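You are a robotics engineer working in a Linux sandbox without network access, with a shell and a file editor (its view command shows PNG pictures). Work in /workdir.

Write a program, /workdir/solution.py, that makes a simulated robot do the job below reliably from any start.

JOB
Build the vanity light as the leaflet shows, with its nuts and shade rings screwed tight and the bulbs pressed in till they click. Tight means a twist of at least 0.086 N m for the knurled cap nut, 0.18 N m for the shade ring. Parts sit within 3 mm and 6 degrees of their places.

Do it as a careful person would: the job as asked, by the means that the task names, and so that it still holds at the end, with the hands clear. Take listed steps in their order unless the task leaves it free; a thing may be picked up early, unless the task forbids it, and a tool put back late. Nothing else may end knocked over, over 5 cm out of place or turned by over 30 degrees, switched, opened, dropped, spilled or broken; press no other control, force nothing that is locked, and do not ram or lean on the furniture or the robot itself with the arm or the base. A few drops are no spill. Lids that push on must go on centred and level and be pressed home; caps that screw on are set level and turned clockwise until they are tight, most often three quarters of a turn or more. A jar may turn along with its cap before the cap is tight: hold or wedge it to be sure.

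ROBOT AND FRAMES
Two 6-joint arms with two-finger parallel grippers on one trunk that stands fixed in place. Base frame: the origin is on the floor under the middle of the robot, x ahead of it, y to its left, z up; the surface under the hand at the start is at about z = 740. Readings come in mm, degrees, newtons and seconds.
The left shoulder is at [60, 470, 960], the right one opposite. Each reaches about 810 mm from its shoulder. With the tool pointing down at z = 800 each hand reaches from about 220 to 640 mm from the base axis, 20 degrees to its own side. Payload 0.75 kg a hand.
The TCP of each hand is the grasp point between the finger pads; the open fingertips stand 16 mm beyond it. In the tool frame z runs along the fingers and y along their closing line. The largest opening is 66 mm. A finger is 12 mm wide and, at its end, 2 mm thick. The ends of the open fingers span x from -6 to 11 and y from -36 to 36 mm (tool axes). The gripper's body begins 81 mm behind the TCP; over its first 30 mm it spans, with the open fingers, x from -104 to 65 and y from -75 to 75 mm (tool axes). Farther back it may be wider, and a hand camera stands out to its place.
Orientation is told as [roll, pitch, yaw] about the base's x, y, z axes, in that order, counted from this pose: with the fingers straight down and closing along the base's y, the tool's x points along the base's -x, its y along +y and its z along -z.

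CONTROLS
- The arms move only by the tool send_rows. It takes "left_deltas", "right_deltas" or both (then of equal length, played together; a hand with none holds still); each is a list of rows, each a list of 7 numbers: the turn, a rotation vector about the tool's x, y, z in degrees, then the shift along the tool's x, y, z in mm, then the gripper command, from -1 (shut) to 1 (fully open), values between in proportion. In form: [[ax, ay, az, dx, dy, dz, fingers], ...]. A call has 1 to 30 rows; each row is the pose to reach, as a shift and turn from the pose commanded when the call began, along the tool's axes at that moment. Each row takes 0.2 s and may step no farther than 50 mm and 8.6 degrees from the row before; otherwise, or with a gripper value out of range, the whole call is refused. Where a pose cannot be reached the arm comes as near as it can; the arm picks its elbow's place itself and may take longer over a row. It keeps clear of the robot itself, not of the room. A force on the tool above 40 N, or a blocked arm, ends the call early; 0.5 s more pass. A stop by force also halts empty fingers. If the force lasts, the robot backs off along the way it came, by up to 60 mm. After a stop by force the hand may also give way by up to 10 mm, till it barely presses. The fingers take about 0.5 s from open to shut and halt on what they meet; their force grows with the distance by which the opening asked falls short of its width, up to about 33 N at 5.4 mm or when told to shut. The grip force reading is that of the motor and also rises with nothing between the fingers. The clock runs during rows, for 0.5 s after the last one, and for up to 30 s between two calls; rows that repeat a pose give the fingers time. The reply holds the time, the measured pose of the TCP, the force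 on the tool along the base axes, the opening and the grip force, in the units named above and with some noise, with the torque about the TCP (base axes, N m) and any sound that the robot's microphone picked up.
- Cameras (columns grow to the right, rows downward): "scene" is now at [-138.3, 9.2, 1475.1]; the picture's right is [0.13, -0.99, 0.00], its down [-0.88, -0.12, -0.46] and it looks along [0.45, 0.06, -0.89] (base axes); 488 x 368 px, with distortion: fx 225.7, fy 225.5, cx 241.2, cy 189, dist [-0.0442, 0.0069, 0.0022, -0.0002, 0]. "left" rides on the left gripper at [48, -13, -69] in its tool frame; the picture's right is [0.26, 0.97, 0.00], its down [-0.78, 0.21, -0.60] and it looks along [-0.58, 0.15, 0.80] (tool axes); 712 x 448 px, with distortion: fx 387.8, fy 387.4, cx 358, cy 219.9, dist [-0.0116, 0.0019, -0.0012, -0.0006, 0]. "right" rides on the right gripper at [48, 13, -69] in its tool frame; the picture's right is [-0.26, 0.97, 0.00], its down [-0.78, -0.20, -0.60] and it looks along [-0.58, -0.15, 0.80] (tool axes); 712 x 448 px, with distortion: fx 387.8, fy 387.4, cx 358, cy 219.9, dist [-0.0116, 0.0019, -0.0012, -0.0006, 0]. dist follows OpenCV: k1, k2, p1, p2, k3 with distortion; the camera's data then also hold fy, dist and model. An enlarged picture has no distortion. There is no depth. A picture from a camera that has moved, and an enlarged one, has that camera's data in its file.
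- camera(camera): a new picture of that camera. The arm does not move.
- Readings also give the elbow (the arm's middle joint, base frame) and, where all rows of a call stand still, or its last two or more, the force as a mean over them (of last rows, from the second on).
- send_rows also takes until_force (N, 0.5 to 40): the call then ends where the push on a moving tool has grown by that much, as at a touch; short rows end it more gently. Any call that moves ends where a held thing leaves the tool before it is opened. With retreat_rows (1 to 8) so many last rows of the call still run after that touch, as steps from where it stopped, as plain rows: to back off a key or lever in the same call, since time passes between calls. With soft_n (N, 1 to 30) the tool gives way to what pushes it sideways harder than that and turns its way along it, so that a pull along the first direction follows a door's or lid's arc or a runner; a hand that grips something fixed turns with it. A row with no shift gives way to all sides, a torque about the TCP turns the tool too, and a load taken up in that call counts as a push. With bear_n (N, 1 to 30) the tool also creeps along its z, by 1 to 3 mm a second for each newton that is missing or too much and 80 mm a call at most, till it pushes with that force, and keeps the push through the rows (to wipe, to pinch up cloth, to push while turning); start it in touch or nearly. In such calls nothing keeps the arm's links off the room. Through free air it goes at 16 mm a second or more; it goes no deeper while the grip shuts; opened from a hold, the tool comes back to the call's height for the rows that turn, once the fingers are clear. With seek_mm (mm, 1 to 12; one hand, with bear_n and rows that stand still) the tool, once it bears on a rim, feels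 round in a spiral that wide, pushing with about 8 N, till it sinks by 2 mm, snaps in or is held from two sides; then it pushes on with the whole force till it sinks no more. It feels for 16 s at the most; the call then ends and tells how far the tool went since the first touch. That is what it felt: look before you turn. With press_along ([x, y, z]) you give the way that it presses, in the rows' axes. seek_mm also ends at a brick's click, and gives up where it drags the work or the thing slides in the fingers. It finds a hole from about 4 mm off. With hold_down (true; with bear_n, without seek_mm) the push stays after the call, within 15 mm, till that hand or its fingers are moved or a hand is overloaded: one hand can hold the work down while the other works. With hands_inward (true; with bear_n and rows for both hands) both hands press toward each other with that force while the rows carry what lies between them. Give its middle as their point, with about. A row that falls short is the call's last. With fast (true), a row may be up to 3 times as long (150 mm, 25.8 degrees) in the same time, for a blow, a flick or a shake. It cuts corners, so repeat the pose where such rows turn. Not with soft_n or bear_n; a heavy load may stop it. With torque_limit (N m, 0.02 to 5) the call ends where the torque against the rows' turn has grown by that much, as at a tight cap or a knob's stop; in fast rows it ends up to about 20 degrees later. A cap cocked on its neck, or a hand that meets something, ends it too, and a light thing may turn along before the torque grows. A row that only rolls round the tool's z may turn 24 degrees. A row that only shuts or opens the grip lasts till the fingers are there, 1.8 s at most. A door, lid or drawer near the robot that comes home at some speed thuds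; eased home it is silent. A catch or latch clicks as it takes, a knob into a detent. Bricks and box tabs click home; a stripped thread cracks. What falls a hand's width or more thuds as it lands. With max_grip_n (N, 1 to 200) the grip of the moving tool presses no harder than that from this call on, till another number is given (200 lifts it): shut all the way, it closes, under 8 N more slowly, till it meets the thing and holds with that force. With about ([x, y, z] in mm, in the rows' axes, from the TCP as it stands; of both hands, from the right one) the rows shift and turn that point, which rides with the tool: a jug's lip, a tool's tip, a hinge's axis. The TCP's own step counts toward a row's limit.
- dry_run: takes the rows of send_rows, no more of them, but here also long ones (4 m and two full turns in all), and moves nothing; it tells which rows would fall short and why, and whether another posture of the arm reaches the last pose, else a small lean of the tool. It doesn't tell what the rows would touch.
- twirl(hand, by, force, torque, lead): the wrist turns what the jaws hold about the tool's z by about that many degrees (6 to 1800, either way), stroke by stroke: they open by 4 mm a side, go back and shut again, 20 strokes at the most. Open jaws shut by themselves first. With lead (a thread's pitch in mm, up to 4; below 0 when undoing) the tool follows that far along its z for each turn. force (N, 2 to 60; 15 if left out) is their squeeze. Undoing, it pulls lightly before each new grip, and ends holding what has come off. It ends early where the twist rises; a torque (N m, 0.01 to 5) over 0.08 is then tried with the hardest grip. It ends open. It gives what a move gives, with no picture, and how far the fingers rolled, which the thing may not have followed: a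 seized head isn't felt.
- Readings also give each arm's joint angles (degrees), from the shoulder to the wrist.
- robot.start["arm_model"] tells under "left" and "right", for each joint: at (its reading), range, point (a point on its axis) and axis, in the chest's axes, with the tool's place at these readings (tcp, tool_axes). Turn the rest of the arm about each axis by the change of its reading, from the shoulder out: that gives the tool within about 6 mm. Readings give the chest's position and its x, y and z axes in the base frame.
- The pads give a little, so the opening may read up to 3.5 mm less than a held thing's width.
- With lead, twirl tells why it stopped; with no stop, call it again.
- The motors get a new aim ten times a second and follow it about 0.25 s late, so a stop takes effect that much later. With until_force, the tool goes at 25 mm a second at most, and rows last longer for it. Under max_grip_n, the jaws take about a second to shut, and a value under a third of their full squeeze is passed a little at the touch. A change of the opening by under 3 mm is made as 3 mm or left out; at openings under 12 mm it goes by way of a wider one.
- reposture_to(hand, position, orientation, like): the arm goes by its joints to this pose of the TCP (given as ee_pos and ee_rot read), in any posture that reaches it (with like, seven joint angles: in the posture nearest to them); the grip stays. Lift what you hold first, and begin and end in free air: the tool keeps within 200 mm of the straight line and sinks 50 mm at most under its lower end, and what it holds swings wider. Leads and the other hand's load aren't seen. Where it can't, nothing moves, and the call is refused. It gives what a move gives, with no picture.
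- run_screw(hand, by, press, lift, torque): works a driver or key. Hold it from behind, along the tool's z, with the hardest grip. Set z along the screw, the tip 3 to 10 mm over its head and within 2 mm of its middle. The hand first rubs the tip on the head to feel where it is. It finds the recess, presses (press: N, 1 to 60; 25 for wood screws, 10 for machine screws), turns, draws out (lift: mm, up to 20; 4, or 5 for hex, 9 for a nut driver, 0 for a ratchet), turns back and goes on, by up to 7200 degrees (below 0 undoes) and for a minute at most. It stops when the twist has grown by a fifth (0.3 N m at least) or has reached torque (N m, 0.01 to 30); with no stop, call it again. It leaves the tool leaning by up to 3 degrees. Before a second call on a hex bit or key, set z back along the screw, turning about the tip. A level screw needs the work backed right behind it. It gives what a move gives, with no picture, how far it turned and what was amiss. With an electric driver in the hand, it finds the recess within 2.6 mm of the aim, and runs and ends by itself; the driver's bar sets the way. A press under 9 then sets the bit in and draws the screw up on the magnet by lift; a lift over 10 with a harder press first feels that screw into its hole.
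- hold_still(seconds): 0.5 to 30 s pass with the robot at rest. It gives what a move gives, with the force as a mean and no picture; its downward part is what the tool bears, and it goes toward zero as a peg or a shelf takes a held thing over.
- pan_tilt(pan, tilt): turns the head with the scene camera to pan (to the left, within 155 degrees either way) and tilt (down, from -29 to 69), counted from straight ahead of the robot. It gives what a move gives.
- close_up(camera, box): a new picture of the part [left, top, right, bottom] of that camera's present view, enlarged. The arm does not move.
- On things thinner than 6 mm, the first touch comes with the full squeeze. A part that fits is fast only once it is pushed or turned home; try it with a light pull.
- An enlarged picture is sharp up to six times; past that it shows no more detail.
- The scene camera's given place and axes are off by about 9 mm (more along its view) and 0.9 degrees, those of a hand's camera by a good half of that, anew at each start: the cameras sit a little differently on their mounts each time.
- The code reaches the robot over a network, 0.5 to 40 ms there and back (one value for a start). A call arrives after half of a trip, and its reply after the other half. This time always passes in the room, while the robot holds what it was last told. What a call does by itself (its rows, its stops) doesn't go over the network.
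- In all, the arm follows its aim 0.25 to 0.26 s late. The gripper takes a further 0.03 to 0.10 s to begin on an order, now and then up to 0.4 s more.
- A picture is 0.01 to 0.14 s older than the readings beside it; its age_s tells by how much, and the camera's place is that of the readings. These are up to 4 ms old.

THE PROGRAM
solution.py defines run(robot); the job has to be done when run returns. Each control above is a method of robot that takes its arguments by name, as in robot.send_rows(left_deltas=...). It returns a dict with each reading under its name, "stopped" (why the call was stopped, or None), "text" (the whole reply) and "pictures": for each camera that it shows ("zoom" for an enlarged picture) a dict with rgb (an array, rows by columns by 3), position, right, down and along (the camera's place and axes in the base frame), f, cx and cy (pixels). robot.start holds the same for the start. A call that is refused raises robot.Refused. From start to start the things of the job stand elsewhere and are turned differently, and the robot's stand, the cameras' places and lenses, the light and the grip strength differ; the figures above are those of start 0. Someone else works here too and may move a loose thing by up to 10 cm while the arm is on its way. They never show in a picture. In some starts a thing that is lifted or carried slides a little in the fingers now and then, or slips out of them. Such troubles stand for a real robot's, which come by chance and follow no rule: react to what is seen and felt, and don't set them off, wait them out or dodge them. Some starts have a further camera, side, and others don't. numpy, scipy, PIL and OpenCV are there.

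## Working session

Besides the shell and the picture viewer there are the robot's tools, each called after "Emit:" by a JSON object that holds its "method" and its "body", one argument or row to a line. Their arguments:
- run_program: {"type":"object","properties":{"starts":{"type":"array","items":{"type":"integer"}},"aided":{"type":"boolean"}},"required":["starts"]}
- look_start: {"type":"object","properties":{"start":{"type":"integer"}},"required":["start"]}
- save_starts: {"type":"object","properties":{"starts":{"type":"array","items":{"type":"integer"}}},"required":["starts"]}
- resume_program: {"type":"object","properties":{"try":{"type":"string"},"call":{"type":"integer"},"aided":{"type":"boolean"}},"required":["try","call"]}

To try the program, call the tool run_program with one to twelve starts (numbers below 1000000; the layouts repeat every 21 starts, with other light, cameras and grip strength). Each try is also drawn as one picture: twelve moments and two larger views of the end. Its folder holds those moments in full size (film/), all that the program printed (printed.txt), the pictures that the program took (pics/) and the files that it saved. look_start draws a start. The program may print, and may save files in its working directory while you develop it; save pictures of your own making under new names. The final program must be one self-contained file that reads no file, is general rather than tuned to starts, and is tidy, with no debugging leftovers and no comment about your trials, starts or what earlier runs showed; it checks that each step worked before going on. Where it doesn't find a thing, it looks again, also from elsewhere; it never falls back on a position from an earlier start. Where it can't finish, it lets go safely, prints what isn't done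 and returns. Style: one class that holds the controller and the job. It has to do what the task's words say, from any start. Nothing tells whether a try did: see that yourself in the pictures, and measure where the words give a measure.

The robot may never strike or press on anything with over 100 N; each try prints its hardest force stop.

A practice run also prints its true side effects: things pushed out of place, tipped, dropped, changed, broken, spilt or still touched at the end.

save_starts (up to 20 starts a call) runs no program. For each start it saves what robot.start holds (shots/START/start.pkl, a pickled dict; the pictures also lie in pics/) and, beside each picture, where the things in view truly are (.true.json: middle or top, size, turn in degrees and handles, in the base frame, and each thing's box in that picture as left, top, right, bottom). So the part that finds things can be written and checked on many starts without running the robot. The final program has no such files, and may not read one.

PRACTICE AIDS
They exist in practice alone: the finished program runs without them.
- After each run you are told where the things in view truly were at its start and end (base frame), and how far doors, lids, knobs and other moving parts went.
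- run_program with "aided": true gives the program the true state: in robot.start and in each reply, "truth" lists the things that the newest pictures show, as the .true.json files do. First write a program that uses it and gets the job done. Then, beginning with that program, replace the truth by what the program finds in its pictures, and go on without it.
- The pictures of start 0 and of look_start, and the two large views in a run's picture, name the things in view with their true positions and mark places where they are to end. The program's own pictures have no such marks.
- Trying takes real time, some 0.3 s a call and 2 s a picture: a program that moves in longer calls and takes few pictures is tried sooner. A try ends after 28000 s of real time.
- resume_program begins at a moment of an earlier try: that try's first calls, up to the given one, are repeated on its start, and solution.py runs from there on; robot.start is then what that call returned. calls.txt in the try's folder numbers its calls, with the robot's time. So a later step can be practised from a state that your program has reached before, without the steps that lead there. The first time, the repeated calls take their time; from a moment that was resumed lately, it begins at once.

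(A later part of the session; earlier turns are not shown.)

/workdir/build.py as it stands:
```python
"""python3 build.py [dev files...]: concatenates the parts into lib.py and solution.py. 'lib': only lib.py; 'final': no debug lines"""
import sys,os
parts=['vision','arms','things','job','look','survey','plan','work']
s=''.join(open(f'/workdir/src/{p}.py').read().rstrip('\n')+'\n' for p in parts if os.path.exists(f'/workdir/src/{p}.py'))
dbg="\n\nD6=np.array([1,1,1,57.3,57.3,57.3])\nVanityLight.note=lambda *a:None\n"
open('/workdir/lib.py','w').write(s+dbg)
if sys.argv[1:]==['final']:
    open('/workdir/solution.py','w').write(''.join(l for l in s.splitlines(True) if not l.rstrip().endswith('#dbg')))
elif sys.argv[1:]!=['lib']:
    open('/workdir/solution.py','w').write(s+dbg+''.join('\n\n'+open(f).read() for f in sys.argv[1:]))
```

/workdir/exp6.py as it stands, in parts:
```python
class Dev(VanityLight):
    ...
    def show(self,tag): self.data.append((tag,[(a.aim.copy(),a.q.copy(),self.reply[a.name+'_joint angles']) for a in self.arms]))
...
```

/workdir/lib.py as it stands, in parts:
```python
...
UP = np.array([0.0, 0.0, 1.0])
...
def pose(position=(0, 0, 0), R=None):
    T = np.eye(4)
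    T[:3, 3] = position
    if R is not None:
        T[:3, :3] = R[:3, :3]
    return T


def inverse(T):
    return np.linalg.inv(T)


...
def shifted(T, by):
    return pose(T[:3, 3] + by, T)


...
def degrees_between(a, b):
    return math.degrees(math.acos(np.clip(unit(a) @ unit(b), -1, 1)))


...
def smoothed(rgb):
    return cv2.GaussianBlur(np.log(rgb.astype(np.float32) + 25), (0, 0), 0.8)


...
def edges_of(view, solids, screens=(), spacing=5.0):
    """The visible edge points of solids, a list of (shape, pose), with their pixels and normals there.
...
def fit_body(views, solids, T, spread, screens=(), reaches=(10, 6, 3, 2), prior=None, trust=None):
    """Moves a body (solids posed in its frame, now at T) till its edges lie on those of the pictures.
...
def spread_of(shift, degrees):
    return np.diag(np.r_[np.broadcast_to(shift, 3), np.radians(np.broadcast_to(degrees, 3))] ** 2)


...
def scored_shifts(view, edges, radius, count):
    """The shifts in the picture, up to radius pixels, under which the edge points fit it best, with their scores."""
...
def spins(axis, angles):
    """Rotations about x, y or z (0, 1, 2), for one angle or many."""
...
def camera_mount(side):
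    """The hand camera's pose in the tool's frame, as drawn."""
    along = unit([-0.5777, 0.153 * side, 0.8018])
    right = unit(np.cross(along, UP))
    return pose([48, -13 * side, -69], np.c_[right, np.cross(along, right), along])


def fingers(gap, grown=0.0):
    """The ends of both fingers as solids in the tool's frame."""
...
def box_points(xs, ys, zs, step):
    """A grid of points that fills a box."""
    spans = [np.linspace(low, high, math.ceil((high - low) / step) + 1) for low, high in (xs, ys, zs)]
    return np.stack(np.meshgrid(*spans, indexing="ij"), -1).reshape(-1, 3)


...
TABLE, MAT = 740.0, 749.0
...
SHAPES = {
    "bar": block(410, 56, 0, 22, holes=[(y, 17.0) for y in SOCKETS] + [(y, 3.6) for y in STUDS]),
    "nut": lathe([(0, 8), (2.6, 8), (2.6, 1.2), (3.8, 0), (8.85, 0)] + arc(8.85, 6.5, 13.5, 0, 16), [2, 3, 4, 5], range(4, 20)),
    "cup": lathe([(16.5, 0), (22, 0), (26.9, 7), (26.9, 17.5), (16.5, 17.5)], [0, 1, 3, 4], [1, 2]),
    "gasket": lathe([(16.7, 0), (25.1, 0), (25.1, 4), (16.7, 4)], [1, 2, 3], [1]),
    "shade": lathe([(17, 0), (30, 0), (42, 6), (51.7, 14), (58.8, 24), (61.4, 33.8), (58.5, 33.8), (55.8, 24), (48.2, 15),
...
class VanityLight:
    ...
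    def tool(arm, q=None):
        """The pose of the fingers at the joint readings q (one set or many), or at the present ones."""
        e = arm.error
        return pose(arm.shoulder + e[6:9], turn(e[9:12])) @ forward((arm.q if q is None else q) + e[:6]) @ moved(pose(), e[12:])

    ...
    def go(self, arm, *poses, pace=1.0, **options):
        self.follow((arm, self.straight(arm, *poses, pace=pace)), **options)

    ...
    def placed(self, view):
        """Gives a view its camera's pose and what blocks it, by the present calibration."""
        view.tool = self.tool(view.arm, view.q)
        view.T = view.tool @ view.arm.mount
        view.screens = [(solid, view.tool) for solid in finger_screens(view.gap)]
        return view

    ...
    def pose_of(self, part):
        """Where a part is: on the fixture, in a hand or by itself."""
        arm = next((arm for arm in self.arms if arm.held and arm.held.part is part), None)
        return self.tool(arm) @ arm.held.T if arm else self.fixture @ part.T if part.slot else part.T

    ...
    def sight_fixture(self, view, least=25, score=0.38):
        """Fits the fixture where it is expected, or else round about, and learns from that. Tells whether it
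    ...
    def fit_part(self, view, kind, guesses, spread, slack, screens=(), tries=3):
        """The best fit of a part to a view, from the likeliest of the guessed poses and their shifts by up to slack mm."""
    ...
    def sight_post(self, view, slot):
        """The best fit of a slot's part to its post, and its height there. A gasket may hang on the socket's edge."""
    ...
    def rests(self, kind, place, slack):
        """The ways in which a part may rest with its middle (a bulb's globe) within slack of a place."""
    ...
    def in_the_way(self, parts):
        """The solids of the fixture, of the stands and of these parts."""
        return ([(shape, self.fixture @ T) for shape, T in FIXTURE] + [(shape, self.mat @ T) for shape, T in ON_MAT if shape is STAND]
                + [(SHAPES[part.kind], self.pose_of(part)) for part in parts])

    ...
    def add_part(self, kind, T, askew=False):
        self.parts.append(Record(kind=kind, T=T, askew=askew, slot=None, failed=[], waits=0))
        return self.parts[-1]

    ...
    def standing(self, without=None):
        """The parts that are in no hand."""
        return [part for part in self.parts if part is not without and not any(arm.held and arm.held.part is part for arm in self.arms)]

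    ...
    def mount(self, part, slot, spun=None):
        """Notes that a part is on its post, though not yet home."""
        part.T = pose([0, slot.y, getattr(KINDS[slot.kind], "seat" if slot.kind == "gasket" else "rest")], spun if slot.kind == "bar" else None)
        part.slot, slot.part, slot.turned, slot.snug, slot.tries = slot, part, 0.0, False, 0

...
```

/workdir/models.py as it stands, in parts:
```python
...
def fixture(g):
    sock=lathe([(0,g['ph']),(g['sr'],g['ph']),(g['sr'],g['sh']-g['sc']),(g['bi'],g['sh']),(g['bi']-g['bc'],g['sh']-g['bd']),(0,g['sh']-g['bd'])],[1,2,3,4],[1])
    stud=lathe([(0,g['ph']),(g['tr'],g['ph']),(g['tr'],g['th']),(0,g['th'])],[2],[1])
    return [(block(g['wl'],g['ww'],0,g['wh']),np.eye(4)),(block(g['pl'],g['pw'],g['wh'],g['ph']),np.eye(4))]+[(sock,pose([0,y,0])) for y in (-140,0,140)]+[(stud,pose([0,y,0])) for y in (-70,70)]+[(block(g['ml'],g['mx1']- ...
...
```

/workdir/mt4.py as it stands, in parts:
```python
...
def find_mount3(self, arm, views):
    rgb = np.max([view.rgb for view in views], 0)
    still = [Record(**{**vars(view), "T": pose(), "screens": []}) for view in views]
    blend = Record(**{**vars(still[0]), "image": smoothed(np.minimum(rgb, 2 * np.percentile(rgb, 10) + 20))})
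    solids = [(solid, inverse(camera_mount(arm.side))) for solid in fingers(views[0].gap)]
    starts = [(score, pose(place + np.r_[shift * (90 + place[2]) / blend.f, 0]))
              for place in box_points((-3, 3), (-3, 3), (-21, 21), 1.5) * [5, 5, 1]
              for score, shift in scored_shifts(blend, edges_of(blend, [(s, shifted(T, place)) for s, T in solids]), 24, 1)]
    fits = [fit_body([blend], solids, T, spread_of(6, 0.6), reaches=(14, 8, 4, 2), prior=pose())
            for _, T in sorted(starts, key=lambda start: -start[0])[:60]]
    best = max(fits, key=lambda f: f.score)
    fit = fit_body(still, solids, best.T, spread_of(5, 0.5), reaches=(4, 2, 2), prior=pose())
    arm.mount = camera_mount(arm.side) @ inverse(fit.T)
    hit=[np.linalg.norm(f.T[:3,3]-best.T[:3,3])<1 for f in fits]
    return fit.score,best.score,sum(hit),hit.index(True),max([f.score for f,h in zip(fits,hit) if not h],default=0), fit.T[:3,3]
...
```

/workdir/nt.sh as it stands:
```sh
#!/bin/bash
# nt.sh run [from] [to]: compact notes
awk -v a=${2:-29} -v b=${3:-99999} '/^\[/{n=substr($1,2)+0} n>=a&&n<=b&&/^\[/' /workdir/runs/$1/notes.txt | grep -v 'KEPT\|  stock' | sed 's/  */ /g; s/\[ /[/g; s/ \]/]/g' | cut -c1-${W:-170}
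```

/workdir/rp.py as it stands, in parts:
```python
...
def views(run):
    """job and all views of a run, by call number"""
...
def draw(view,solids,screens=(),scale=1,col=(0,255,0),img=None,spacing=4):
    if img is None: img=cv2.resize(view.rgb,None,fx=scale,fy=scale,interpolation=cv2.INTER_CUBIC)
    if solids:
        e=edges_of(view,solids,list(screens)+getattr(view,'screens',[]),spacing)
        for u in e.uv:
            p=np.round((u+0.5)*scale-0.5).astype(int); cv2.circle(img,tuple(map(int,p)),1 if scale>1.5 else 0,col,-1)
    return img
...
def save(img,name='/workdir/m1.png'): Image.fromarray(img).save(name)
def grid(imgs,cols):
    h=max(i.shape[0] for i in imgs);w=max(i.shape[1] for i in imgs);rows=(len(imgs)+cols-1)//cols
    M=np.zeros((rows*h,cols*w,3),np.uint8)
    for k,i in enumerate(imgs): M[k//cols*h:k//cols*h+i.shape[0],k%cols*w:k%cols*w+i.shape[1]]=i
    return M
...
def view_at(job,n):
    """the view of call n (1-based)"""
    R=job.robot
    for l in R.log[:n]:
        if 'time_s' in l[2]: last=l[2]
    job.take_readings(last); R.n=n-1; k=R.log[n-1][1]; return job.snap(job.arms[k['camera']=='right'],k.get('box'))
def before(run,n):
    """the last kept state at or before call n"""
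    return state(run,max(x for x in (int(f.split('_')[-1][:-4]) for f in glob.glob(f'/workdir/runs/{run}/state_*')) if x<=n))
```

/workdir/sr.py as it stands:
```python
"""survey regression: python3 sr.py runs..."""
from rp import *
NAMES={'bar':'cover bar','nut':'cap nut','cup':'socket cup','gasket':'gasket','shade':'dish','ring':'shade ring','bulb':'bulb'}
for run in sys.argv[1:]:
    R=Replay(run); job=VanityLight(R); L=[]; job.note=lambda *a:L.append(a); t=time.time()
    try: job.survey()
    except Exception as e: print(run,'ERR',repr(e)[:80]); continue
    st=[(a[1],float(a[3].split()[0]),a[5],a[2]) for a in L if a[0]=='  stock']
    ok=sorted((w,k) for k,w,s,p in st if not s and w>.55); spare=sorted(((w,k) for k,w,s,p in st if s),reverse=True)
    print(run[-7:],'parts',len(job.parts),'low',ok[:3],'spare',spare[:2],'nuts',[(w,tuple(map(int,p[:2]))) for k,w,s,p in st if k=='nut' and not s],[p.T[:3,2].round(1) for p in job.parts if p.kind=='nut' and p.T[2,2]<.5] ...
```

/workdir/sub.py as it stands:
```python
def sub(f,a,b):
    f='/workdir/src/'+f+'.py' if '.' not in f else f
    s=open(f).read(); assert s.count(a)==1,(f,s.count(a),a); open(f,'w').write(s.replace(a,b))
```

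```bash
cd /workdir; sed -i 's/(-21, 21), 1.5/(-27, 27), 1.5/; s/\[:60\]/[:12]/' mt4.py; (python3 mt4.py $(ls runs | grep '^030_') > /tmp/a.txt &  python3 mt4.py $(ls runs | grep '^029_') > /tmp/b.txt; wait); cat /tmp/a.txt /tmp/b.txt | cut -c1-150
```

```text
_start168  | 0.86 0.86 (0.82 vs 0.00) n12 i0 mv 0.0 [-4  0  8] | 0.81 0.81 (0.83 vs 0.48) n11 i0 mv 0.0 [-1  0  1] 1.7s
_start171  | 0.85 0.85 (0.87 vs 0.00) n12 i0 mv 0.0 [-8  3  6] | 0.71 0.71 (0.70 vs 0.59) n8 i0 mv 0.0 [  5   2 -10] 1.8s
_start172  | 0.83 0.83 (0.84 vs 0.61) n10 i0 mv 0.0 [-4  1 -2] | 0.81 0.81 (0.81 vs 0.00) n12 i0 mv 0.0 [3 3 8] 1.5s
_start174  | 0.86 0.86 (0.87 vs 0.67) n11 i0 mv 0.0 [-3  1  0] | 0.83 0.83 (0.85 vs 0.00) n12 i0 mv 0.0 [-1  0 10] 1.5s
_start176  | 0.89 0.89 (0.88 vs 0.00) n12 i0 mv 0.0 [ 0 -1 13] | 0.79 0.79 (0.78 vs 0.00) n12 i0 mv 0.0 [9 4 1] 1.6s
_start177  | 0.85 0.85 (0.88 vs 0.00) n12 i0 mv 0.0 [2 0 3] | 0.74 0.74 (0.76 vs 0.65) n8 i0 mv 0.0 [ 1 -4 -4] 1.4s
_start181  | 0.82 0.82 (0.75 vs 0.68) n7 i0 mv 0.0 [ 1 -4 -3] | 0.80 0.80 (0.76 vs 0.00) n12 i0 mv 0.0 [4 4 3] 1.4s
_start182  | 0.78 0.78 (0.77 vs 0.69) n10 i0 mv 0.0 [-3 -3 -7] | 0.81 0.81 (0.84 vs 0.50) n10 i0 mv 0.0 [ 2  0 -2] 1.3s
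_start184  | 0.57 0.81 (0.79 vs 0.71) n7 i0 mv 8.2 [-7 -5 -1] | 0.82 0.82 (0.83 vs 0.00) n12 i0 mv 0.0 [ 2 -3  4] 1.4s
_start185  | 0.62 0.80 (0.77 vs 0.67) n6 i0 mv 8.9 [ 0 -6 -4] | 0.79 0.79 (0.82 vs 0.69) n11 i0 mv 0.0 [ 3 -6  7] 1.3s
_start186  | 0.81 0.81 (0.78 vs 0.68) n9 i0 mv 0.0 [ 2 -1 -6] | 0.82 0.82 (0.83 vs 0.00) n12 i0 mv 0.0 [3 0 8] 1.4s
_start187  | 0.89 0.89 (0.87 vs 0.68) n11 i0 mv 0.0 [-2  0  5] | 0.86 0.86 (0.84 vs 0.51) n9 i0 mv 0.0 [-3  5  5] 1.4s
_start148  | 0.83 0.83 (0.82 vs 0.65) n8 i0 mv 0.0 [ 0  1 -4] | 0.82 0.82 (0.84 vs 0.62) n8 i0 mv 0.0 [-1  0 -1] 1.5s
_start149  | 0.80 0.80 (0.77 vs 0.69) n6 i0 mv 0.0 [-7 -1 -4] | 0.80 0.80 (0.79 vs 0.61) n9 i0 mv 0.0 [0 0 2] 1.5s
_start151  | 0.85 0.85 (0.81 vs 0.67) n7 i1 mv 0.0 [ 1 -3 10] | 0.78 0.78 (0.78 vs 0.00) n12 i0 mv 0.0 [4 0 0] 1.4s
_start152  | 0.86 0.86 (0.88 vs 0.66) n10 i0 mv 0.0 [-1  2  3] | 0.82 0.82 (0.82 vs 0.55) n7 i0 mv 0.0 [ 0 -1  1] 1.4s
_start153  | 0.80 0.80 (0.78 vs 0.70) n6 i0 mv 0.0 [  0  -1 -11] | 0.61 0.76 (0.76 vs 0.61) n9 i0 mv 4.1 [ 6 -2  4] 1.4s
_start154  | 0.85 0.85 (0.83 vs 0.00) n12 i0 mv 0.0 [-3  4  0] | 0.83 0.83 (0.85 vs 0.54) n11 i0 mv 0.0 [ 0  0 -7] 1.4s
_start157  | 0.85 0.85 (0.84 vs 0.70) n11 i0 mv 0.0 [-2 -3  5] | 0.80 0.80 (0.82 vs 0.00) n12 i0 mv 0.0 [3 0 0] 1.5s
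_start158  | 0.88 0.88 (0.88 vs 0.65) n11 i0 mv 0.0 [-4  0  9] | 0.73 0.73 (0.72 vs 0.62) n10 i0 mv 0.0 [ 4 -4  2] 1.4s
_start159  | 0.80 0.80 (0.82 vs 0.71) n10 i0 mv 0.0 [-3 -1 -8] | 0.81 0.81 (0.80 vs 0.49) n11 i0 mv 0.0 [2 1 3] 1.4s
_start162  | 0.88 0.88 (0.89 vs 0.00) n12 i0 mv 0.0 [-2  5  0] | 0.79 0.79 (0.78 vs 0.00) n12 i0 mv 0.0 [3 1 1] 1.4s
```

```bash
cd /workdir; python3 - <<'E'
from sub import sub
sub('look','''        """Finds how the camera sits on the hand from where the fingers show."""
        rgb = np.median([view.rgb for view in views], 0).astype(np.uint8)
        still = [Record(**{**vars(view), "T": pose(), "screens": []}) for view in views]
        blend = Record(**{**vars(still[0]), "image": smoothed(rgb)})
        solids = [(solid, inverse(camera_mount(arm.side))) for solid in fingers(views[0].gap)]
        starts = [(score, pose(np.r_[shift * (100 + depth) / blend.f, depth])) for depth in range(-16, 17, 4)
                  for score, shift in scored_shifts(blend, edges_of(blend, [(s, shifted(T, UP * depth)) for s, T in solids]), 90, 2)]
        fits = [fit_body([blend], solids, T, spread_of(6, 0.6), reaches=(14, 8, 4, 2), prior=pose())
                for _, T in sorted(starts, key=lambda start: -start[0])[:8]]
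''','''        """Finds how the camera sits on the hand from where the fingers show. They are what stays dark in all views."""
        rgb = np.max([view.rgb for view in views], 0)
        still = [Record(**{**vars(view), "T": pose(), "screens": []}) for view in views]
        blend = Record(**{**vars(still[0]), "image": smoothed(np.minimum(rgb, 2 * np.percentile(rgb, 10) + 20))})
        solids = [(solid, inverse(camera_mount(arm.side))) for solid in fingers(views[0].gap)]
        starts = [(score, pose(place + np.r_[shift * (90 + place[2]) / blend.f, 0]))
                  for place in box_points((-3, 3), (-3, 3), (-27, 27), 1.5) * [5, 5, 1]
                  for score, shift in scored_shifts(blend, edges_of(blend, [(s, shifted(T, place)) for s, T in solids]), 24, 1)]
        fits = [fit_body([blend], solids, T, spread_of(6, 0.6), reaches=(14, 8, 4, 2), prior=pose())
                for _, T in sorted(starts, key=lambda start: -start[0])[:12]]
''')
E
python3 build.py lib; cat > br1.py <<'E'
from rp import *
ims=[]
for run,n in (('030_start174',48),('030_start174',56),('030_start174',80),('030_start182',50),('030_start182',83),('030_start182',101),('030_start182',104),('030_start184',47),('030_start184',60),('030_start184',70),('030_start184',79)):
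    job=before(run,n); job.note=lambda *a:None
    for a in job.arms: a.held=None
    v=view_at(job,n); slot=job.slots[0]
    bar=[p for p in job.parts if p.kind=='bar']
    if not bar: bar=[job.add_part('bar',None)]
    job.mount(bar[0],slot,pose())
    job.sight_fixture(v); job.sight_fixture(job.placed(v))
    scr=job.in_the_way(job.standing(slot.part)); o=''
    for T in [pose([0,0,z]) for z in (16,26,36,46,56,80)]+[pose([0,0,35],spins(0,a)) for a in (.09,-.09)]:
        f=job.fit_part(v,'bar',[job.fixture@T],spread_of([1.5,1.5,4],[2,2,1]),3,scr)
        o+=' | %.2f/%.2f %.0f %.0f'%(f.worth,f.score,f.T[2,3]-MAT,degrees_between(f.T[:3,2],UP))
    print(run[-3:],n,o)
    if n in(80,104,70,48): ims.append(draw(v,[(SHAPES['bar'],job.sight_post(v,slot).T)],scr))
save(grid(ims,2))
E
rm -f m1.png; python3 br1.py
```

```text
174 48  | 0.34/0.43 19 1 | 0.62/0.85 35 5 | 0.48/0.69 41 2 | 0.48/0.68 41 2 | 0.41/0.57 58 1 | 0.22/0.37 78 2 | 0.62/0.85 35 5 | 0.46/0.66 40 1
174 56  | 0.67/0.80 34 5 | 0.72/0.79 35 6 | 0.65/0.76 35 6 | 0.50/0.56 51 2 | 0.55/0.57 51 3 | 0.26/0.27 82 0 | 0.68/0.81 34 5 | 0.37/0.43 40 5
174 80  | 0.66/0.81 34 5 | 0.73/0.80 36 6 | 0.64/0.74 35 6 | 0.49/0.55 52 2 | 0.54/0.58 51 3 | 0.30/0.32 78 1 | 0.67/0.82 34 5 | 0.37/0.43 40 5
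182 50  | 0.32/0.42 21 1 | 0.59/0.83 35 5 | 0.49/0.66 40 8 | 0.43/0.62 41 1 | 0.39/0.58 56 1 | 0.20/0.34 78 2 | 0.59/0.83 35 5 | 0.38/0.53 38 5
182 83  | 0.61/0.77 34 5 | 0.61/0.77 34 5 | 0.64/0.74 35 6 | 0.46/0.54 51 1 | 0.51/0.54 51 3 | 0.28/0.29 75 2 | 0.61/0.78 34 5 | 0.35/0.41 40 5
182 101  | 0.72/0.83 16 1 | 0.84/0.84 16 1 | 0.55/0.55 36 10 | 0.53/0.55 30 9 | 0.36/0.36 46 4 | 0.16/0.16 72 0 | 0.36/0.36 25 4 | 0.70/0.71 24 4
182 104  | 0.58/0.81 15 0 | 0.36/0.53 19 3 | 0.54/0.76 45 3 | 0.55/0.76 45 3 | 0.54/0.76 45 3 | 0.27/0.36 76 4 | 0.55/0.76 45 3 | 0.37/0.53 33 9
184 47  | 0.64/0.87 34 5 | 0.64/0.87 34 5 | 0.63/0.87 34 5 | 0.41/0.51 48 2 | 0.40/0.49 48 1 | 0.24/0.31 79 1 | 0.63/0.87 34 5 | 0.33/0.41 37 4
184 60  | 0.66/0.83 34 5 | 0.66/0.83 34 5 | 0.66/0.84 34 5 | 0.43/0.48 56 2 | 0.46/0.48 63 3 | 0.41/0.44 80 2 | 0.66/0.83 34 5 | 0.36/0.41 32 1
184 70  | 0.27/0.36 18 2 | 0.56/0.76 34 5 | 0.49/0.64 44 3 | 0.49/0.63 44 2 | 0.49/0.64 44 2 | 0.19/0.22 75 3 | 0.57/0.77 34 6 | 0.48/0.63 43 3
184 79  | 0.65/0.83 34 5 | 0.65/0.83 34 5 | 0.65/0.83 34 5 | 0.43/0.48 57 2 | 0.43/0.48 57 2 | 0.39/0.42 82 0 | 0.65/0.83 34 5 | 0.37/0.43 33 1
```

View /workdir/m1.png

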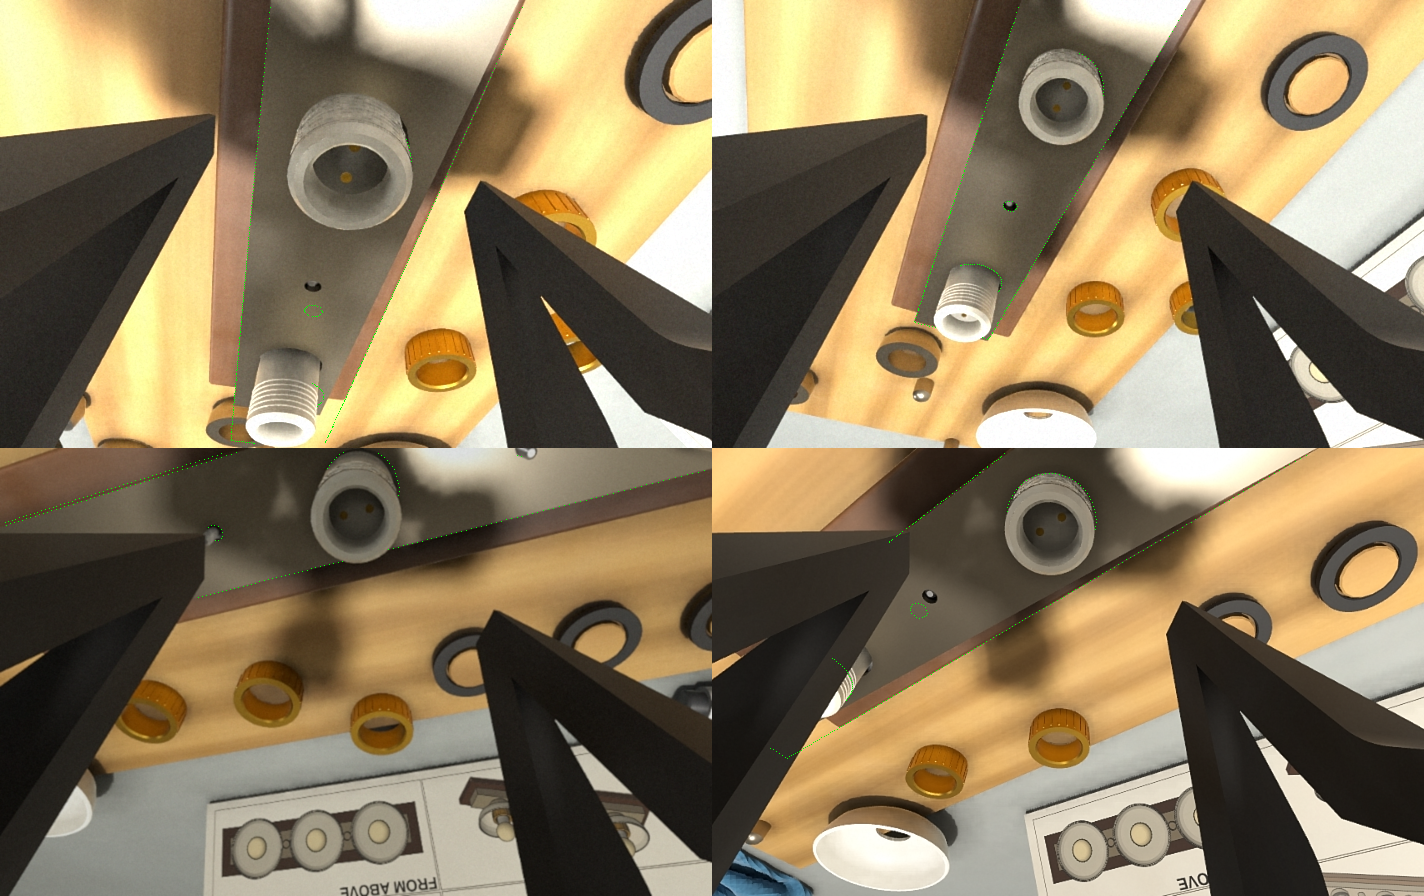

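```bash
cd /workdir; python3 - <<'E'
from sub import sub
sub('look','''        """The best fit of a slot's part to its post, and its height there. A gasket may hang on the socket's edge."""''',
'''        """The best fit of a slot's part to its post, and its height there. A gasket may hang on the socket's edge,
        and the bar by one end."""''')
sub('look','''        fit = self.fit_part(view, slot.kind, [self.fixture @ T for T in guesses], spread_of([1.5, 1.5, 4], [4, 4, 1]), 3,
                            self.in_the_way(self.standing(slot.part)))''','''        elif slot.kind == "bar":
            guesses += [pose([0, 0, 35], spins(0, tilt)) for tilt in (-0.09, 0.09)]
        fit = self.fit_part(view, slot.kind, [self.fixture @ T for T in guesses], spread_of([1.5, 1.5, 4], [4, 4, 1]), 3,
                            self.in_the_way(self.standing(slot.part)), 20 if slot.kind == "bar" else 3)''')
sub('things','entry=59.5, caught=45.0, rest=16.0','entry=59.5, caught=24.0, rest=16.0')
sub('work','''            if spec.rest + 4 < height < spec.caught:
                self.go(arm, shifted(self.tool(arm), UP * (spec.rest - height)), pace=0.25, free=False)
''','''            if spec.rest + 4 < height < spec.entry - 12:
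                self.go(arm, shifted(self.tool(arm), UP * (spec.rest - height)), pace=0.25, free=False)
                height = self.pose_of(arm.held.part)[2, 3] - MAT
''')
sub('work','''        guesses = [P @ pose([0, y, 0]) for y in range(-160, 161, 20)] if kind == "bar" else [P] + self.rests(kind, place, 12)
''','''        slides = kind == "bar" and not part.askew
        guesses = [P @ pose([0, y, 0]) for y in range(-160, 161, 20)] if slides else [P] + self.rests(kind, place, 12)
''')
sub('work','''        if slot.tries < 7 and (slot.kind != "gasket" or seen and degrees_between(fit.T[:3, 2], UP) < 31):
''','''        jammed = seen and degrees_between(fit.T[:3, 2], UP) > {"bar": 3.5, "gasket": 31}.get(slot.kind, 90)
        if slot.tries < 7 and not jammed and (seen or slot.kind != "gasket"):
''')
sub('work','''One that will not go, like a gasket that hangs steeply on its socket, is to be taken off again."""''','''One that will not go, like a gasket that hangs steeply or a bar that is cocked, is to be taken off again."""''')
E
python3 build.py lib; cat > br2.py <<'E'
from rp import *
for run,n in (('030_start174',48),('030_start174',56),('030_start174',80),('030_start182',50),('030_start182',83),('030_start182',101),('030_start182',104),('030_start184',47),('030_start184',60),('030_start184',70),('030_start184',79)):
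    job=before(run,n); job.note=lambda *a:None
    for a in job.arms: a.held=None
    v=view_at(job,n); slot=job.slots[0]
    bar=[p for p in job.parts if p.kind=='bar']
    if not bar: bar=[job.add_part('bar',None)]
    job.mount(bar[0],slot,pose())
    job.sight_fixture(v); t=time.time(); f=job.sight_post(v,slot)
    print(run[-3:],n,'%.2f/%.2f %.0f %.1f'%(f.worth,f.score,f.T[2,3]-MAT,degrees_between(f.T[:3,2],UP)),'%.1fs'%(time.time()-t))
E
python3 br2.py; grep -h HITCH runs/030_start{168,171,172,174,176,177,181,182,186,187}/notes.txt | sed 's/^\[[0-9 .]*\]//' | cut -c1-60 | sort | uniq -c | sort -rn
```

```text
174 48 0.62/0.85 35 5.4 0.6s
174 56 0.73/0.80 35 6.1 0.5s
174 80 0.67/0.82 34 5.3 0.5s
182 50 0.60/0.82 35 5.4 0.7s
182 83 0.61/0.78 34 5.3 0.6s
182 101 0.84/0.85 16 1.5 0.4s
182 104 0.57/0.81 15 0.3 0.6s
184 47 0.64/0.87 34 5.0 0.6s
184 60 0.66/0.84 34 5.1 0.6s
184 70 0.57/0.77 34 5.6 0.6s
184 79 0.66/0.83 34 5.2 0.6s
     12  HITCH the fingers missed the bar
      6  HITCH the bar was not felt on its seat
      3  HITCH the nut is not tight yet
      3  HITCH the gasket lies otherwise in the fingers
      3  HITCH the gasket is not seen on its seat
      2  HITCH the bar is not where it was
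      2  HITCH the bar is not seen on its seat
      1  HITCH the shade is not where it was
      1  HITCH the shade did not go onto its post
      1  HITCH the ring slipped out of the fingers
      1  HITCH the ring is out of reach
      1  HITCH the nut is not where it was
      1  HITCH the hand did not get to its place
      1  HITCH the fingers missed the cup
      1  HITCH the cup is not where it was
      1  HITCH the bulb lies otherwise in the fingers
      1  HITCH the bar does not come up
```

```bash
cd /workdir; for s in 168 171 172 174 176 177 181 182 186 187; do grep HITCH runs/030_start$s/notes.txt | grep -v 'bar\|tight' | sed "s/^/$s /" | cut -c1-90; done
```

```text
172 [492 696.4] HITCH the ring slipped out of the fingers
172 [609 887.2] HITCH the hand did not get to its place
174 [523 666.8] HITCH the gasket lies otherwise in the fingers
174 [525 668.8] HITCH the gasket lies otherwise in the fingers
174 [527 670.7] HITCH the gasket lies otherwise in the fingers
176 [225 363.3] HITCH the fingers missed the cup
176 [227 364.5] HITCH the cup is not where it was
177 [427 598.2] HITCH the shade did not go onto its post
182 [338 460.4] HITCH the gasket is not seen on its seat
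182 [341 462.6] HITCH the gasket is not seen on its seat
182 [650 876.7] HITCH the bulb lies otherwise in the fingers
186 [345 480.1] HITCH the gasket is not seen on its seat
187 [117 185.4] HITCH the nut is not where it was
187 [389 548.3] HITCH the shade is not where it was
187 [509 734.9] HITCH the ring is out of reach
```

```bash
cd /workdir; W=160 ./nt.sh 030_start174 505 545 | grep -v 'UNSURE\|calib\|settle\|ease' | head -40; echo; W=160 ./nt.sh 030_start172 598 616 | grep -v 'UNSURE\|calib' | head -24; echo;  W=160 ./nt.sh 030_start187 498 522 | grep -v 'UNSURE\|calib\|settle' | head -20; echo; W=160 ./nt.sh 030_start176 215 232 | grep -v 'UNSURE\|calib\|settle' | head -20
```

```text
[505 647.2] gap 49.5 high 0.0
[511 652.5] DELIVER gasket cost 20.4 [473.69 565.36] lean 10 d 405 q456 [11. 34. -64.]
[513 654.3] fixture hidden
[514 655.4] put down [0.17 1.55 8.13 0.06 -0.17 0.22]
[516 657.6] PICK gasket left cost 6.8 grip 7 [473.87 566.91 749.] lean 20 d 506 q456 [-1. 74. 1.] to -140.0
[518 659.0] fixture hidden
[518 659.0] part 0.75 0.75 n131 [1.48 2.4 0.9] axis [-0.02 -0.02 1.] z 749.9
[520 661.9] gap 8.2 high 1.1
[521 663.2] DELIVER gasket cost 1.9 -140.0 lean 22 d 525 q456 [4. 46. 134.]
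[523 666.8] load 0.74 n134 [-1.99 0.73 -0.3 12.2 -6.26 0.15] at [3.4 -20.18 16.02] gap 7.8
[523 666.8] HITCH the gasket lies otherwise in the fingers
[523 666.8] DELIVER gasket cost 2.8 -140.0 lean 34 d 517 q456 [31. 43. 73.]
[525 668.8] load 0.74 n129 [-0.19 -0.59 0.43 -13.06 -2.2 -0.13] at [3.21 -20.78 16.45] gap 7.8
[525 668.8] HITCH the gasket lies otherwise in the fingers
[525 668.8] DELIVER gasket cost 2.4 -140.0 lean 29 d 507 q456 [17. 37. 120.]
[527 670.7] load 0.76 n141 [0.07 0.29 -0.8 1.49 11.74 0.12] at [3.28 -20.49 15.65] gap 7.8
[527 670.7] HITCH the gasket lies otherwise in the fingers
[527 670.7] DELIVER gasket cost 1.5 -140.0 lean 19 d 535 q456 [-0. 50. 137.]
[529 672.2] load 0.76 n127 [-0.32 -0. 0.45 2.88 -1.95 0.65] at [2.96 -20.49 16.1] gap 7.8
[533 676.0] tipped [1.76 -139.44 80.36] gap 7.8 tips 82.8
[534 676.9] drawn [1.51 -140.55 80.45] gap 7.8
[538 680.1] seat 0.78 0.84 n86 [-0.77 -0.02 57.52] tilt 1.1 want 55.5
[538 680.1] TRUE [485.0, 60.0, 807.0] tilt 0 est-true [-5.9 -3.3 1.5]
[538 680.1] PICK ring left cost 11.1 grip 5 [602.43 145.42 748.67] lean 28 d 537 q456 [-21. 35. -147.] to [473.7 565.39]
[540 685.4] part 0.76 0.76 n213 [-2.38 0.43 1.55] axis [0.01 -0.03 1.] z 750.2
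[542 688.6] gap 44.5 high -0.5
[543 690.0] DELIVER ring cost 9.1 [473.7 565.33] lean 28 d 530 q456 [-2. 87. -1.]
[545 692.8] load 0.72 n321 [2.8 -0.19 1.13 0.52 4.62 0.28] at [1.26 -0.14 23.23] gap 44.5
[545 692.8] fixture hidden

[598 877.3] settle [0.37 -0.6 4.75 0.14 -0.09 0.04]
[599 878.0] settle [-0.05 -0.69 -0.17 0.24 0.1 -0.01]
[600 879.1] lower to 74.0: 73.0 [-0. -140.08] [0.6, -1.0, 3.1]
[601 880.0] lower to 70.0: 69.8 [0.18 -140.04] [1.1, -1.1, 4.8]
[605 883.8] POST bulb -140.0 left lean 7 d 594 q456 [-2. 88. 0.]
[606 885.0] settle [0.49 -0.91 1.97 -0.17 -0.05 0.02]
[607 885.7] settle [-1.92 2.52 4.22 0.58 0.45 0.06]
[608 886.5] settle [-2.02 2.52 4.52 0.58 0.45 0.06]
[609 887.2] settle [-1.33 1.71 -8.83 1.18 0.83 0.06]
[609 887.2] HITCH the hand did not get to its place
[613 889.7] POST bulb -140.0 left lean 7 d 594 q456 [-2. 88. 0.]
[614 891.1] settle [1.69 0.44 1.09 -0.09 -0.35 0.13]
[615 891.8] settle [0.93 0.33 1.57 -0.14 -0.14 0.12]
[616 892.9] press 4 [-0.42 0.78 -1.22 0.17 -0.22 0.25] [8.5, -10.2, 0.4]

[500 724.3] grip 44.5 [4.72 -2.13 69.86] twist 0.023 turned 1130
[501 725.0] grip 44.5 [4.91 -2.36 69.76] twist 0.318 turned 1130
[502 725.8] grip 44.5 [4.78 -2.48 69.85] twist 0.357 turned 1130
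[504 727.8] PICK ring right cost 24.8 grip 30 [625.74 -13.67 746.53] lean 49 d 571 q456 [-5. 14. 19.] to [324.92 -0.17]
[509 734.9] fixture hidden
[509 734.9] part 0.78 0.78 n175 [-2.87 -0.64 1.47] axis [0.33 0. 0.95] z 748.0
[509 734.9] HITCH the ring is out of reach
[509 734.9] PICK ring right cost 25.2 grip 26 [622.87 -14.31 748.] lean 46 d 575 q456 [-3. 19. 14.] to [324.92 -0.17]
[511 736.1] fixture hidden
[511 736.1] part 0.82 0.82 n164 [-0.27 0.09 0.03] axis [0.33 0. 0.95] z 748.0
[513 739.3] gap 43.5 high 0.6
[514 740.6] DELIVER ring cost 11.2 [324.92 -0.17] lean 37 d 469 q456 [51. 40. -101.]
[516 743.3] load 0.90 n113 [-0.54 -0.02 1.77 0.17 -0.35 -0.32] at [14.87 -0.01 22.98] gap 43.5
[516 743.3] fixture hidden
[517 744.7] put down [0.92 -0.05 0.38 0.19 -0.19 0.07]
[519 747.0] PICK ring left cost 2.4 grip 0 [325.84 -0.21 749.] lean 0 d 542 q456 [-2. 63. 1.] to 0.0
[522 752.4] fixture hidden
[522 752.4] part 0.76 0.76 n211 [0.18 -2.15 2.42] axis [0. -0. 1.] z 751.4

[215 348.9] load 0.77 n252 [-0.53 -0.22 0.89 0.39 0.23 0.02] at [3.2 -0.24 25.11] gap 51.3
[216 350.3] put down [-0.14 0. 0.55 -0.24 -0.1 0.01]
[218 352.4] PICK cup left cost 0.5 grip 2 [327.98 -0.93 749.] lean 10 d 507 q456 [-5. 47. -1.] to 0.0
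[221 357.9] part 0.88 0.88 n167 [0.45 -0.85 0.63] axis [-0.01 0.01 1.] z 749.6
[223 360.9] gap 0.0 high -0.2
[225 363.3] HITCH the fingers missed the cup
[225 363.3] PICK cup left cost 2.5 grip 0 [328.43 -1.78 749.63] lean 1 d 542 q456 [-5. 63. -2.] to 0.0
[227 364.5] part 0.13 0.13 n169 [22.76 6.94 3.95] axis [-0.02 0.02 1.] z 753.6
[227 364.5] FORGET cup [328.5 -1.94 749.63]
[227 364.5] TRUE [333.0, 52.0, 758.0] tilt 0 est-true [-4.6 -53.8 0.4]
[227 364.5] HITCH the cup is not where it was
[227 364.5] SEARCH cup [328.44 -1.84 758.38] 0
[230 369.5] PICK cup left cost 0.2 grip 0 [330.7 54.9 749.27] lean 0 d 499 q456 [-6. 56. 3.] to 0.0
```

```bash
cd /workdir; W=160 ./nt.sh 030_start182 326 350 | grep -v 'UNSURE\|calib\|settle\|ease' | head -30; echo;  W=160 ./nt.sh 030_start186 333 352 | grep -v 'UNSURE\|calib\|settle\|ease' | head -20; echo; W=160 ./nt.sh 030_start177 415 440 | grep -v 'UNSURE\|settle\|ease' | head -30
```

```text
[326 449.4] DELIVER gasket cost 0.3 -140.0 lean 10 d 528 q456 [-7. 68. 2.]
[328 451.6] load 0.77 n161 [1.17 -0.84 0.63 -0.62 -1.32 -0.02] at [4.39 20.07 15.33] gap 7.7
[333 456.1] tipped [-0.21 -138.4 79.14] gap 7.7 tips 81.1
[334 456.8] drawn [-0.63 -141.02 78.68] gap 7.7
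[338 460.4] seat 0.43 0.43 n155 [-3.38 0.64 73.05] tilt 21.9 want 55.5
[338 460.4] TRUE [443.0, 112.0, 823.0] tilt 35 est-true [-13.4 -6. 0.9]
[338 460.4] HITCH the gasket is not seen on its seat
[340 462.6] POST gasket -140.0 left lean 0 d 530 q456 [3. 70. 90.]
[341 462.6] seat 0.75 0.75 n159 [1.22 0.93 73.07] tilt 33.7 want 55.5
[341 462.6] TRUE [443.0, 112.0, 823.0] tilt 35 est-true [-7.4 -5. 0.7]
[341 462.6] HITCH the gasket is not seen on its seat
[341 462.6] PICK gasket left cost 15.7 grip 11 [434.83 106.19 822.07] lean 14 d 520 q456 [19. 65. 82.] to [373.48 530.26]
[343 464.2] part 0.72 0.73 n180 [0.04 0.1 -0.06] axis [0.41 0.38 0.83] z 822.0
[346 468.4] gap 48.3 high 0.4

[334 469.6] gap 7.9 high 2.7
[335 470.9] DELIVER gasket cost 1.0 -140.0 lean 23 d 528 q456 [-0. 45. 21.]
[337 473.0] load 0.60 n188 [3.84 0.25 2.61 -2.63 8.18 0.19] at [9.86 -20.65 19.59] gap 7.4
[340 476.3] tipped [-2.39 -140.25 75.18] gap 7.4 tips 80.5
[341 477.0] drawn [1.58 -140.46 75.93] gap 7.3
[345 480.1] seat 0.21 0.73 n14 [-0.21 -0.32 56.61] tilt 0.8 want 55.5
[345 480.1] TRUE [440.0, 10.0, 807.0] tilt 0 est-true [0.4 4.4 0.6]
[345 480.1] HITCH the gasket is not seen on its seat
[347 481.9] POST gasket -140.0 left lean 4 d 589 q456 [-2. 82. 90.]
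[348 481.9] seat 0.74 0.74 n137 [-0.29 -0.1 56.93] tilt 1.0 want 55.5
[348 481.9] TRUE [440.0, 10.0, 807.0] tilt 0 est-true [0.5 4.4 0.9]
[348 481.9] PICK ring left cost 11.1 grip 3 [531.47 80.54 748.56] lean 20 d 547 q456 [-16. 48. -138.] to [329.31 70.77]
[350 486.6] part 0.80 0.80 n199 [-0.47 0.33 2.35] axis [-0.05 -0.02 1.] z 750.9
[352 491.0] gap 44.9 high -1.6

[415 577.3] fixture hidden
[415 577.3] part 0.65 0.79 n86 [1.1 -0.23 -2.51] axis [-0.01 -0.01 1.] z 749.0
[417 580.2] gap 3.1 high -2.8
[418 581.5] DELIVER shade cost 2.0 -140.0 lean 30 d 529 q456 [8. 38. 67.]
[420 583.7] load 0.67 n110 [4.94 6.28 -8.18 -9.73 0.09 -1.5] at [8. 43.83 51.99] gap 3.1
[420 583.7] calib 0.73 n162 chi 4 [0.62 1.95 0.74 -0.12 0.76 -0.07] fixture [1.49 1.52 0.19]
[425 588.6] lower to 74.0: 78.6 [0.47 -140.13] [9.9, 12.3, -1.2]
[426 597.1] STOPPED send_rows stopped in row 3 (right hand): it sank and bears again, or is held from two sides; the commanded pose is now the measured one
[426 597.1] > send_rows the right tool went since the first touch: [7.1, -3.3, -10.6]
[426 597.1] sought 80.0 [11.03 -143.74]
[427 598.2] HITCH the shade did not go onto its post
[427 598.2] DELIVER shade cost 4.9 -140.0 lean 20 d 564 q456 [-2. 56. 87.]
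[431 601.2] load 0.70 n92 [10.9 -0.53 0.65 0.59 10.25 0.2] at [18.91 43.31 52.65] gap 2.9
[431 601.2] calib 0.52 n44 chi 2 [0.05 0.04 -1.76 -0.11 0.02 0.21] fixture [-0.15 0.25 -0.]
[434 605.8] lower to 74.0: 69.8 [0.01 -140.63] [-8.7, -11.3, -1.6]
[435 606.7] lower to 64.0: 61.2 [0.14 -140.41] [3.7, 2.7, 2.3]
[436 607.7] lower to 58.5: 58.6 [-0.07 -140.29] [1.0, 1.3, 4.8]
[438 609.9] PICK ring left cost 0.0 grip 0 [383.44 106.3 749.] lean 0 d 490 q456 [1. 56. -1.] to 140.0
```

```bash
cd /workdir; cat mk.sh; cat d1.py; python3 build.py lib; timeout 200 ./mk.sh 5 16 2>&1 | tail -4; python3 sr.py 030_start184 | cut -c1-200; python3 build.py d1.py harness.py; python3 -c "import solution"; cp -r src old/src_031
```

```text
#!/bin/bash
# mk.sh layouts: compact mock
python3 mock.py "$@" -v 2>&1 | awk '/PICK/{for(i=1;i<=NF;i++) if($i=="cost" && $(i+1)>28) print; next} /HITCH|robot s|Stopped|Not done|Trace|Error|File|JUMP|LIMIT|FAR|REFUSED/' | sed 's/  */ /g' | cut -c1-150
NAMES={'bar':'cover bar','nut':'cap nut','cup':'socket cup','gasket':'gasket','shade':'dish','ring':'shade ring','bulb':'bulb'}
class Dev(VanityLight):
    def told(self,arm,T):
        q,d=self.joints(arm,T); return 'lean %.0f d %.0f q456 %s'%(degrees_between(T[:3,2],-UP),d,np.degrees(q[3:]).round())
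    def advance(self,kind):
        self.robot.keep(); super().advance(kind)
    def true(self,kind,T):
        c=carry(T,SHAPES[kind].middle); L=[t for t in self.robot.__dict__.get('truth',[]) if NAMES[kind] in t['name']]
        if L:
            t=min(L,key=lambda t:np.linalg.norm(c-t['centre'])); self.note('      TRUE',t['centre'],'tilt',t['tilt'],'est-true',(c-t['centre']).round(1))
    def sight_post(self,view,slot):
        fit=super().sight_post(view,slot); self.true(slot.kind,fit.T); return fit
    def forget(self,part,**k):
        self.note('FORGET',part.kind,self.pose_of(part)[:3,3]); self.true(part.kind,self.pose_of(part)); super().forget(part,**k)
    def main(self): self.work()
5 robot s 661 calls 411 pics 69 real 17 {}
16 robot s 662 calls 411 pics 69 real 20 {}
tart184 parts 18 low [(0.76, 'gasket'), (0.77, 'bulb'), (0.77, 'cup')] spare [] nuts [(0.88, (412, -293)), (0.82, (548, -371))] [] 30s
```

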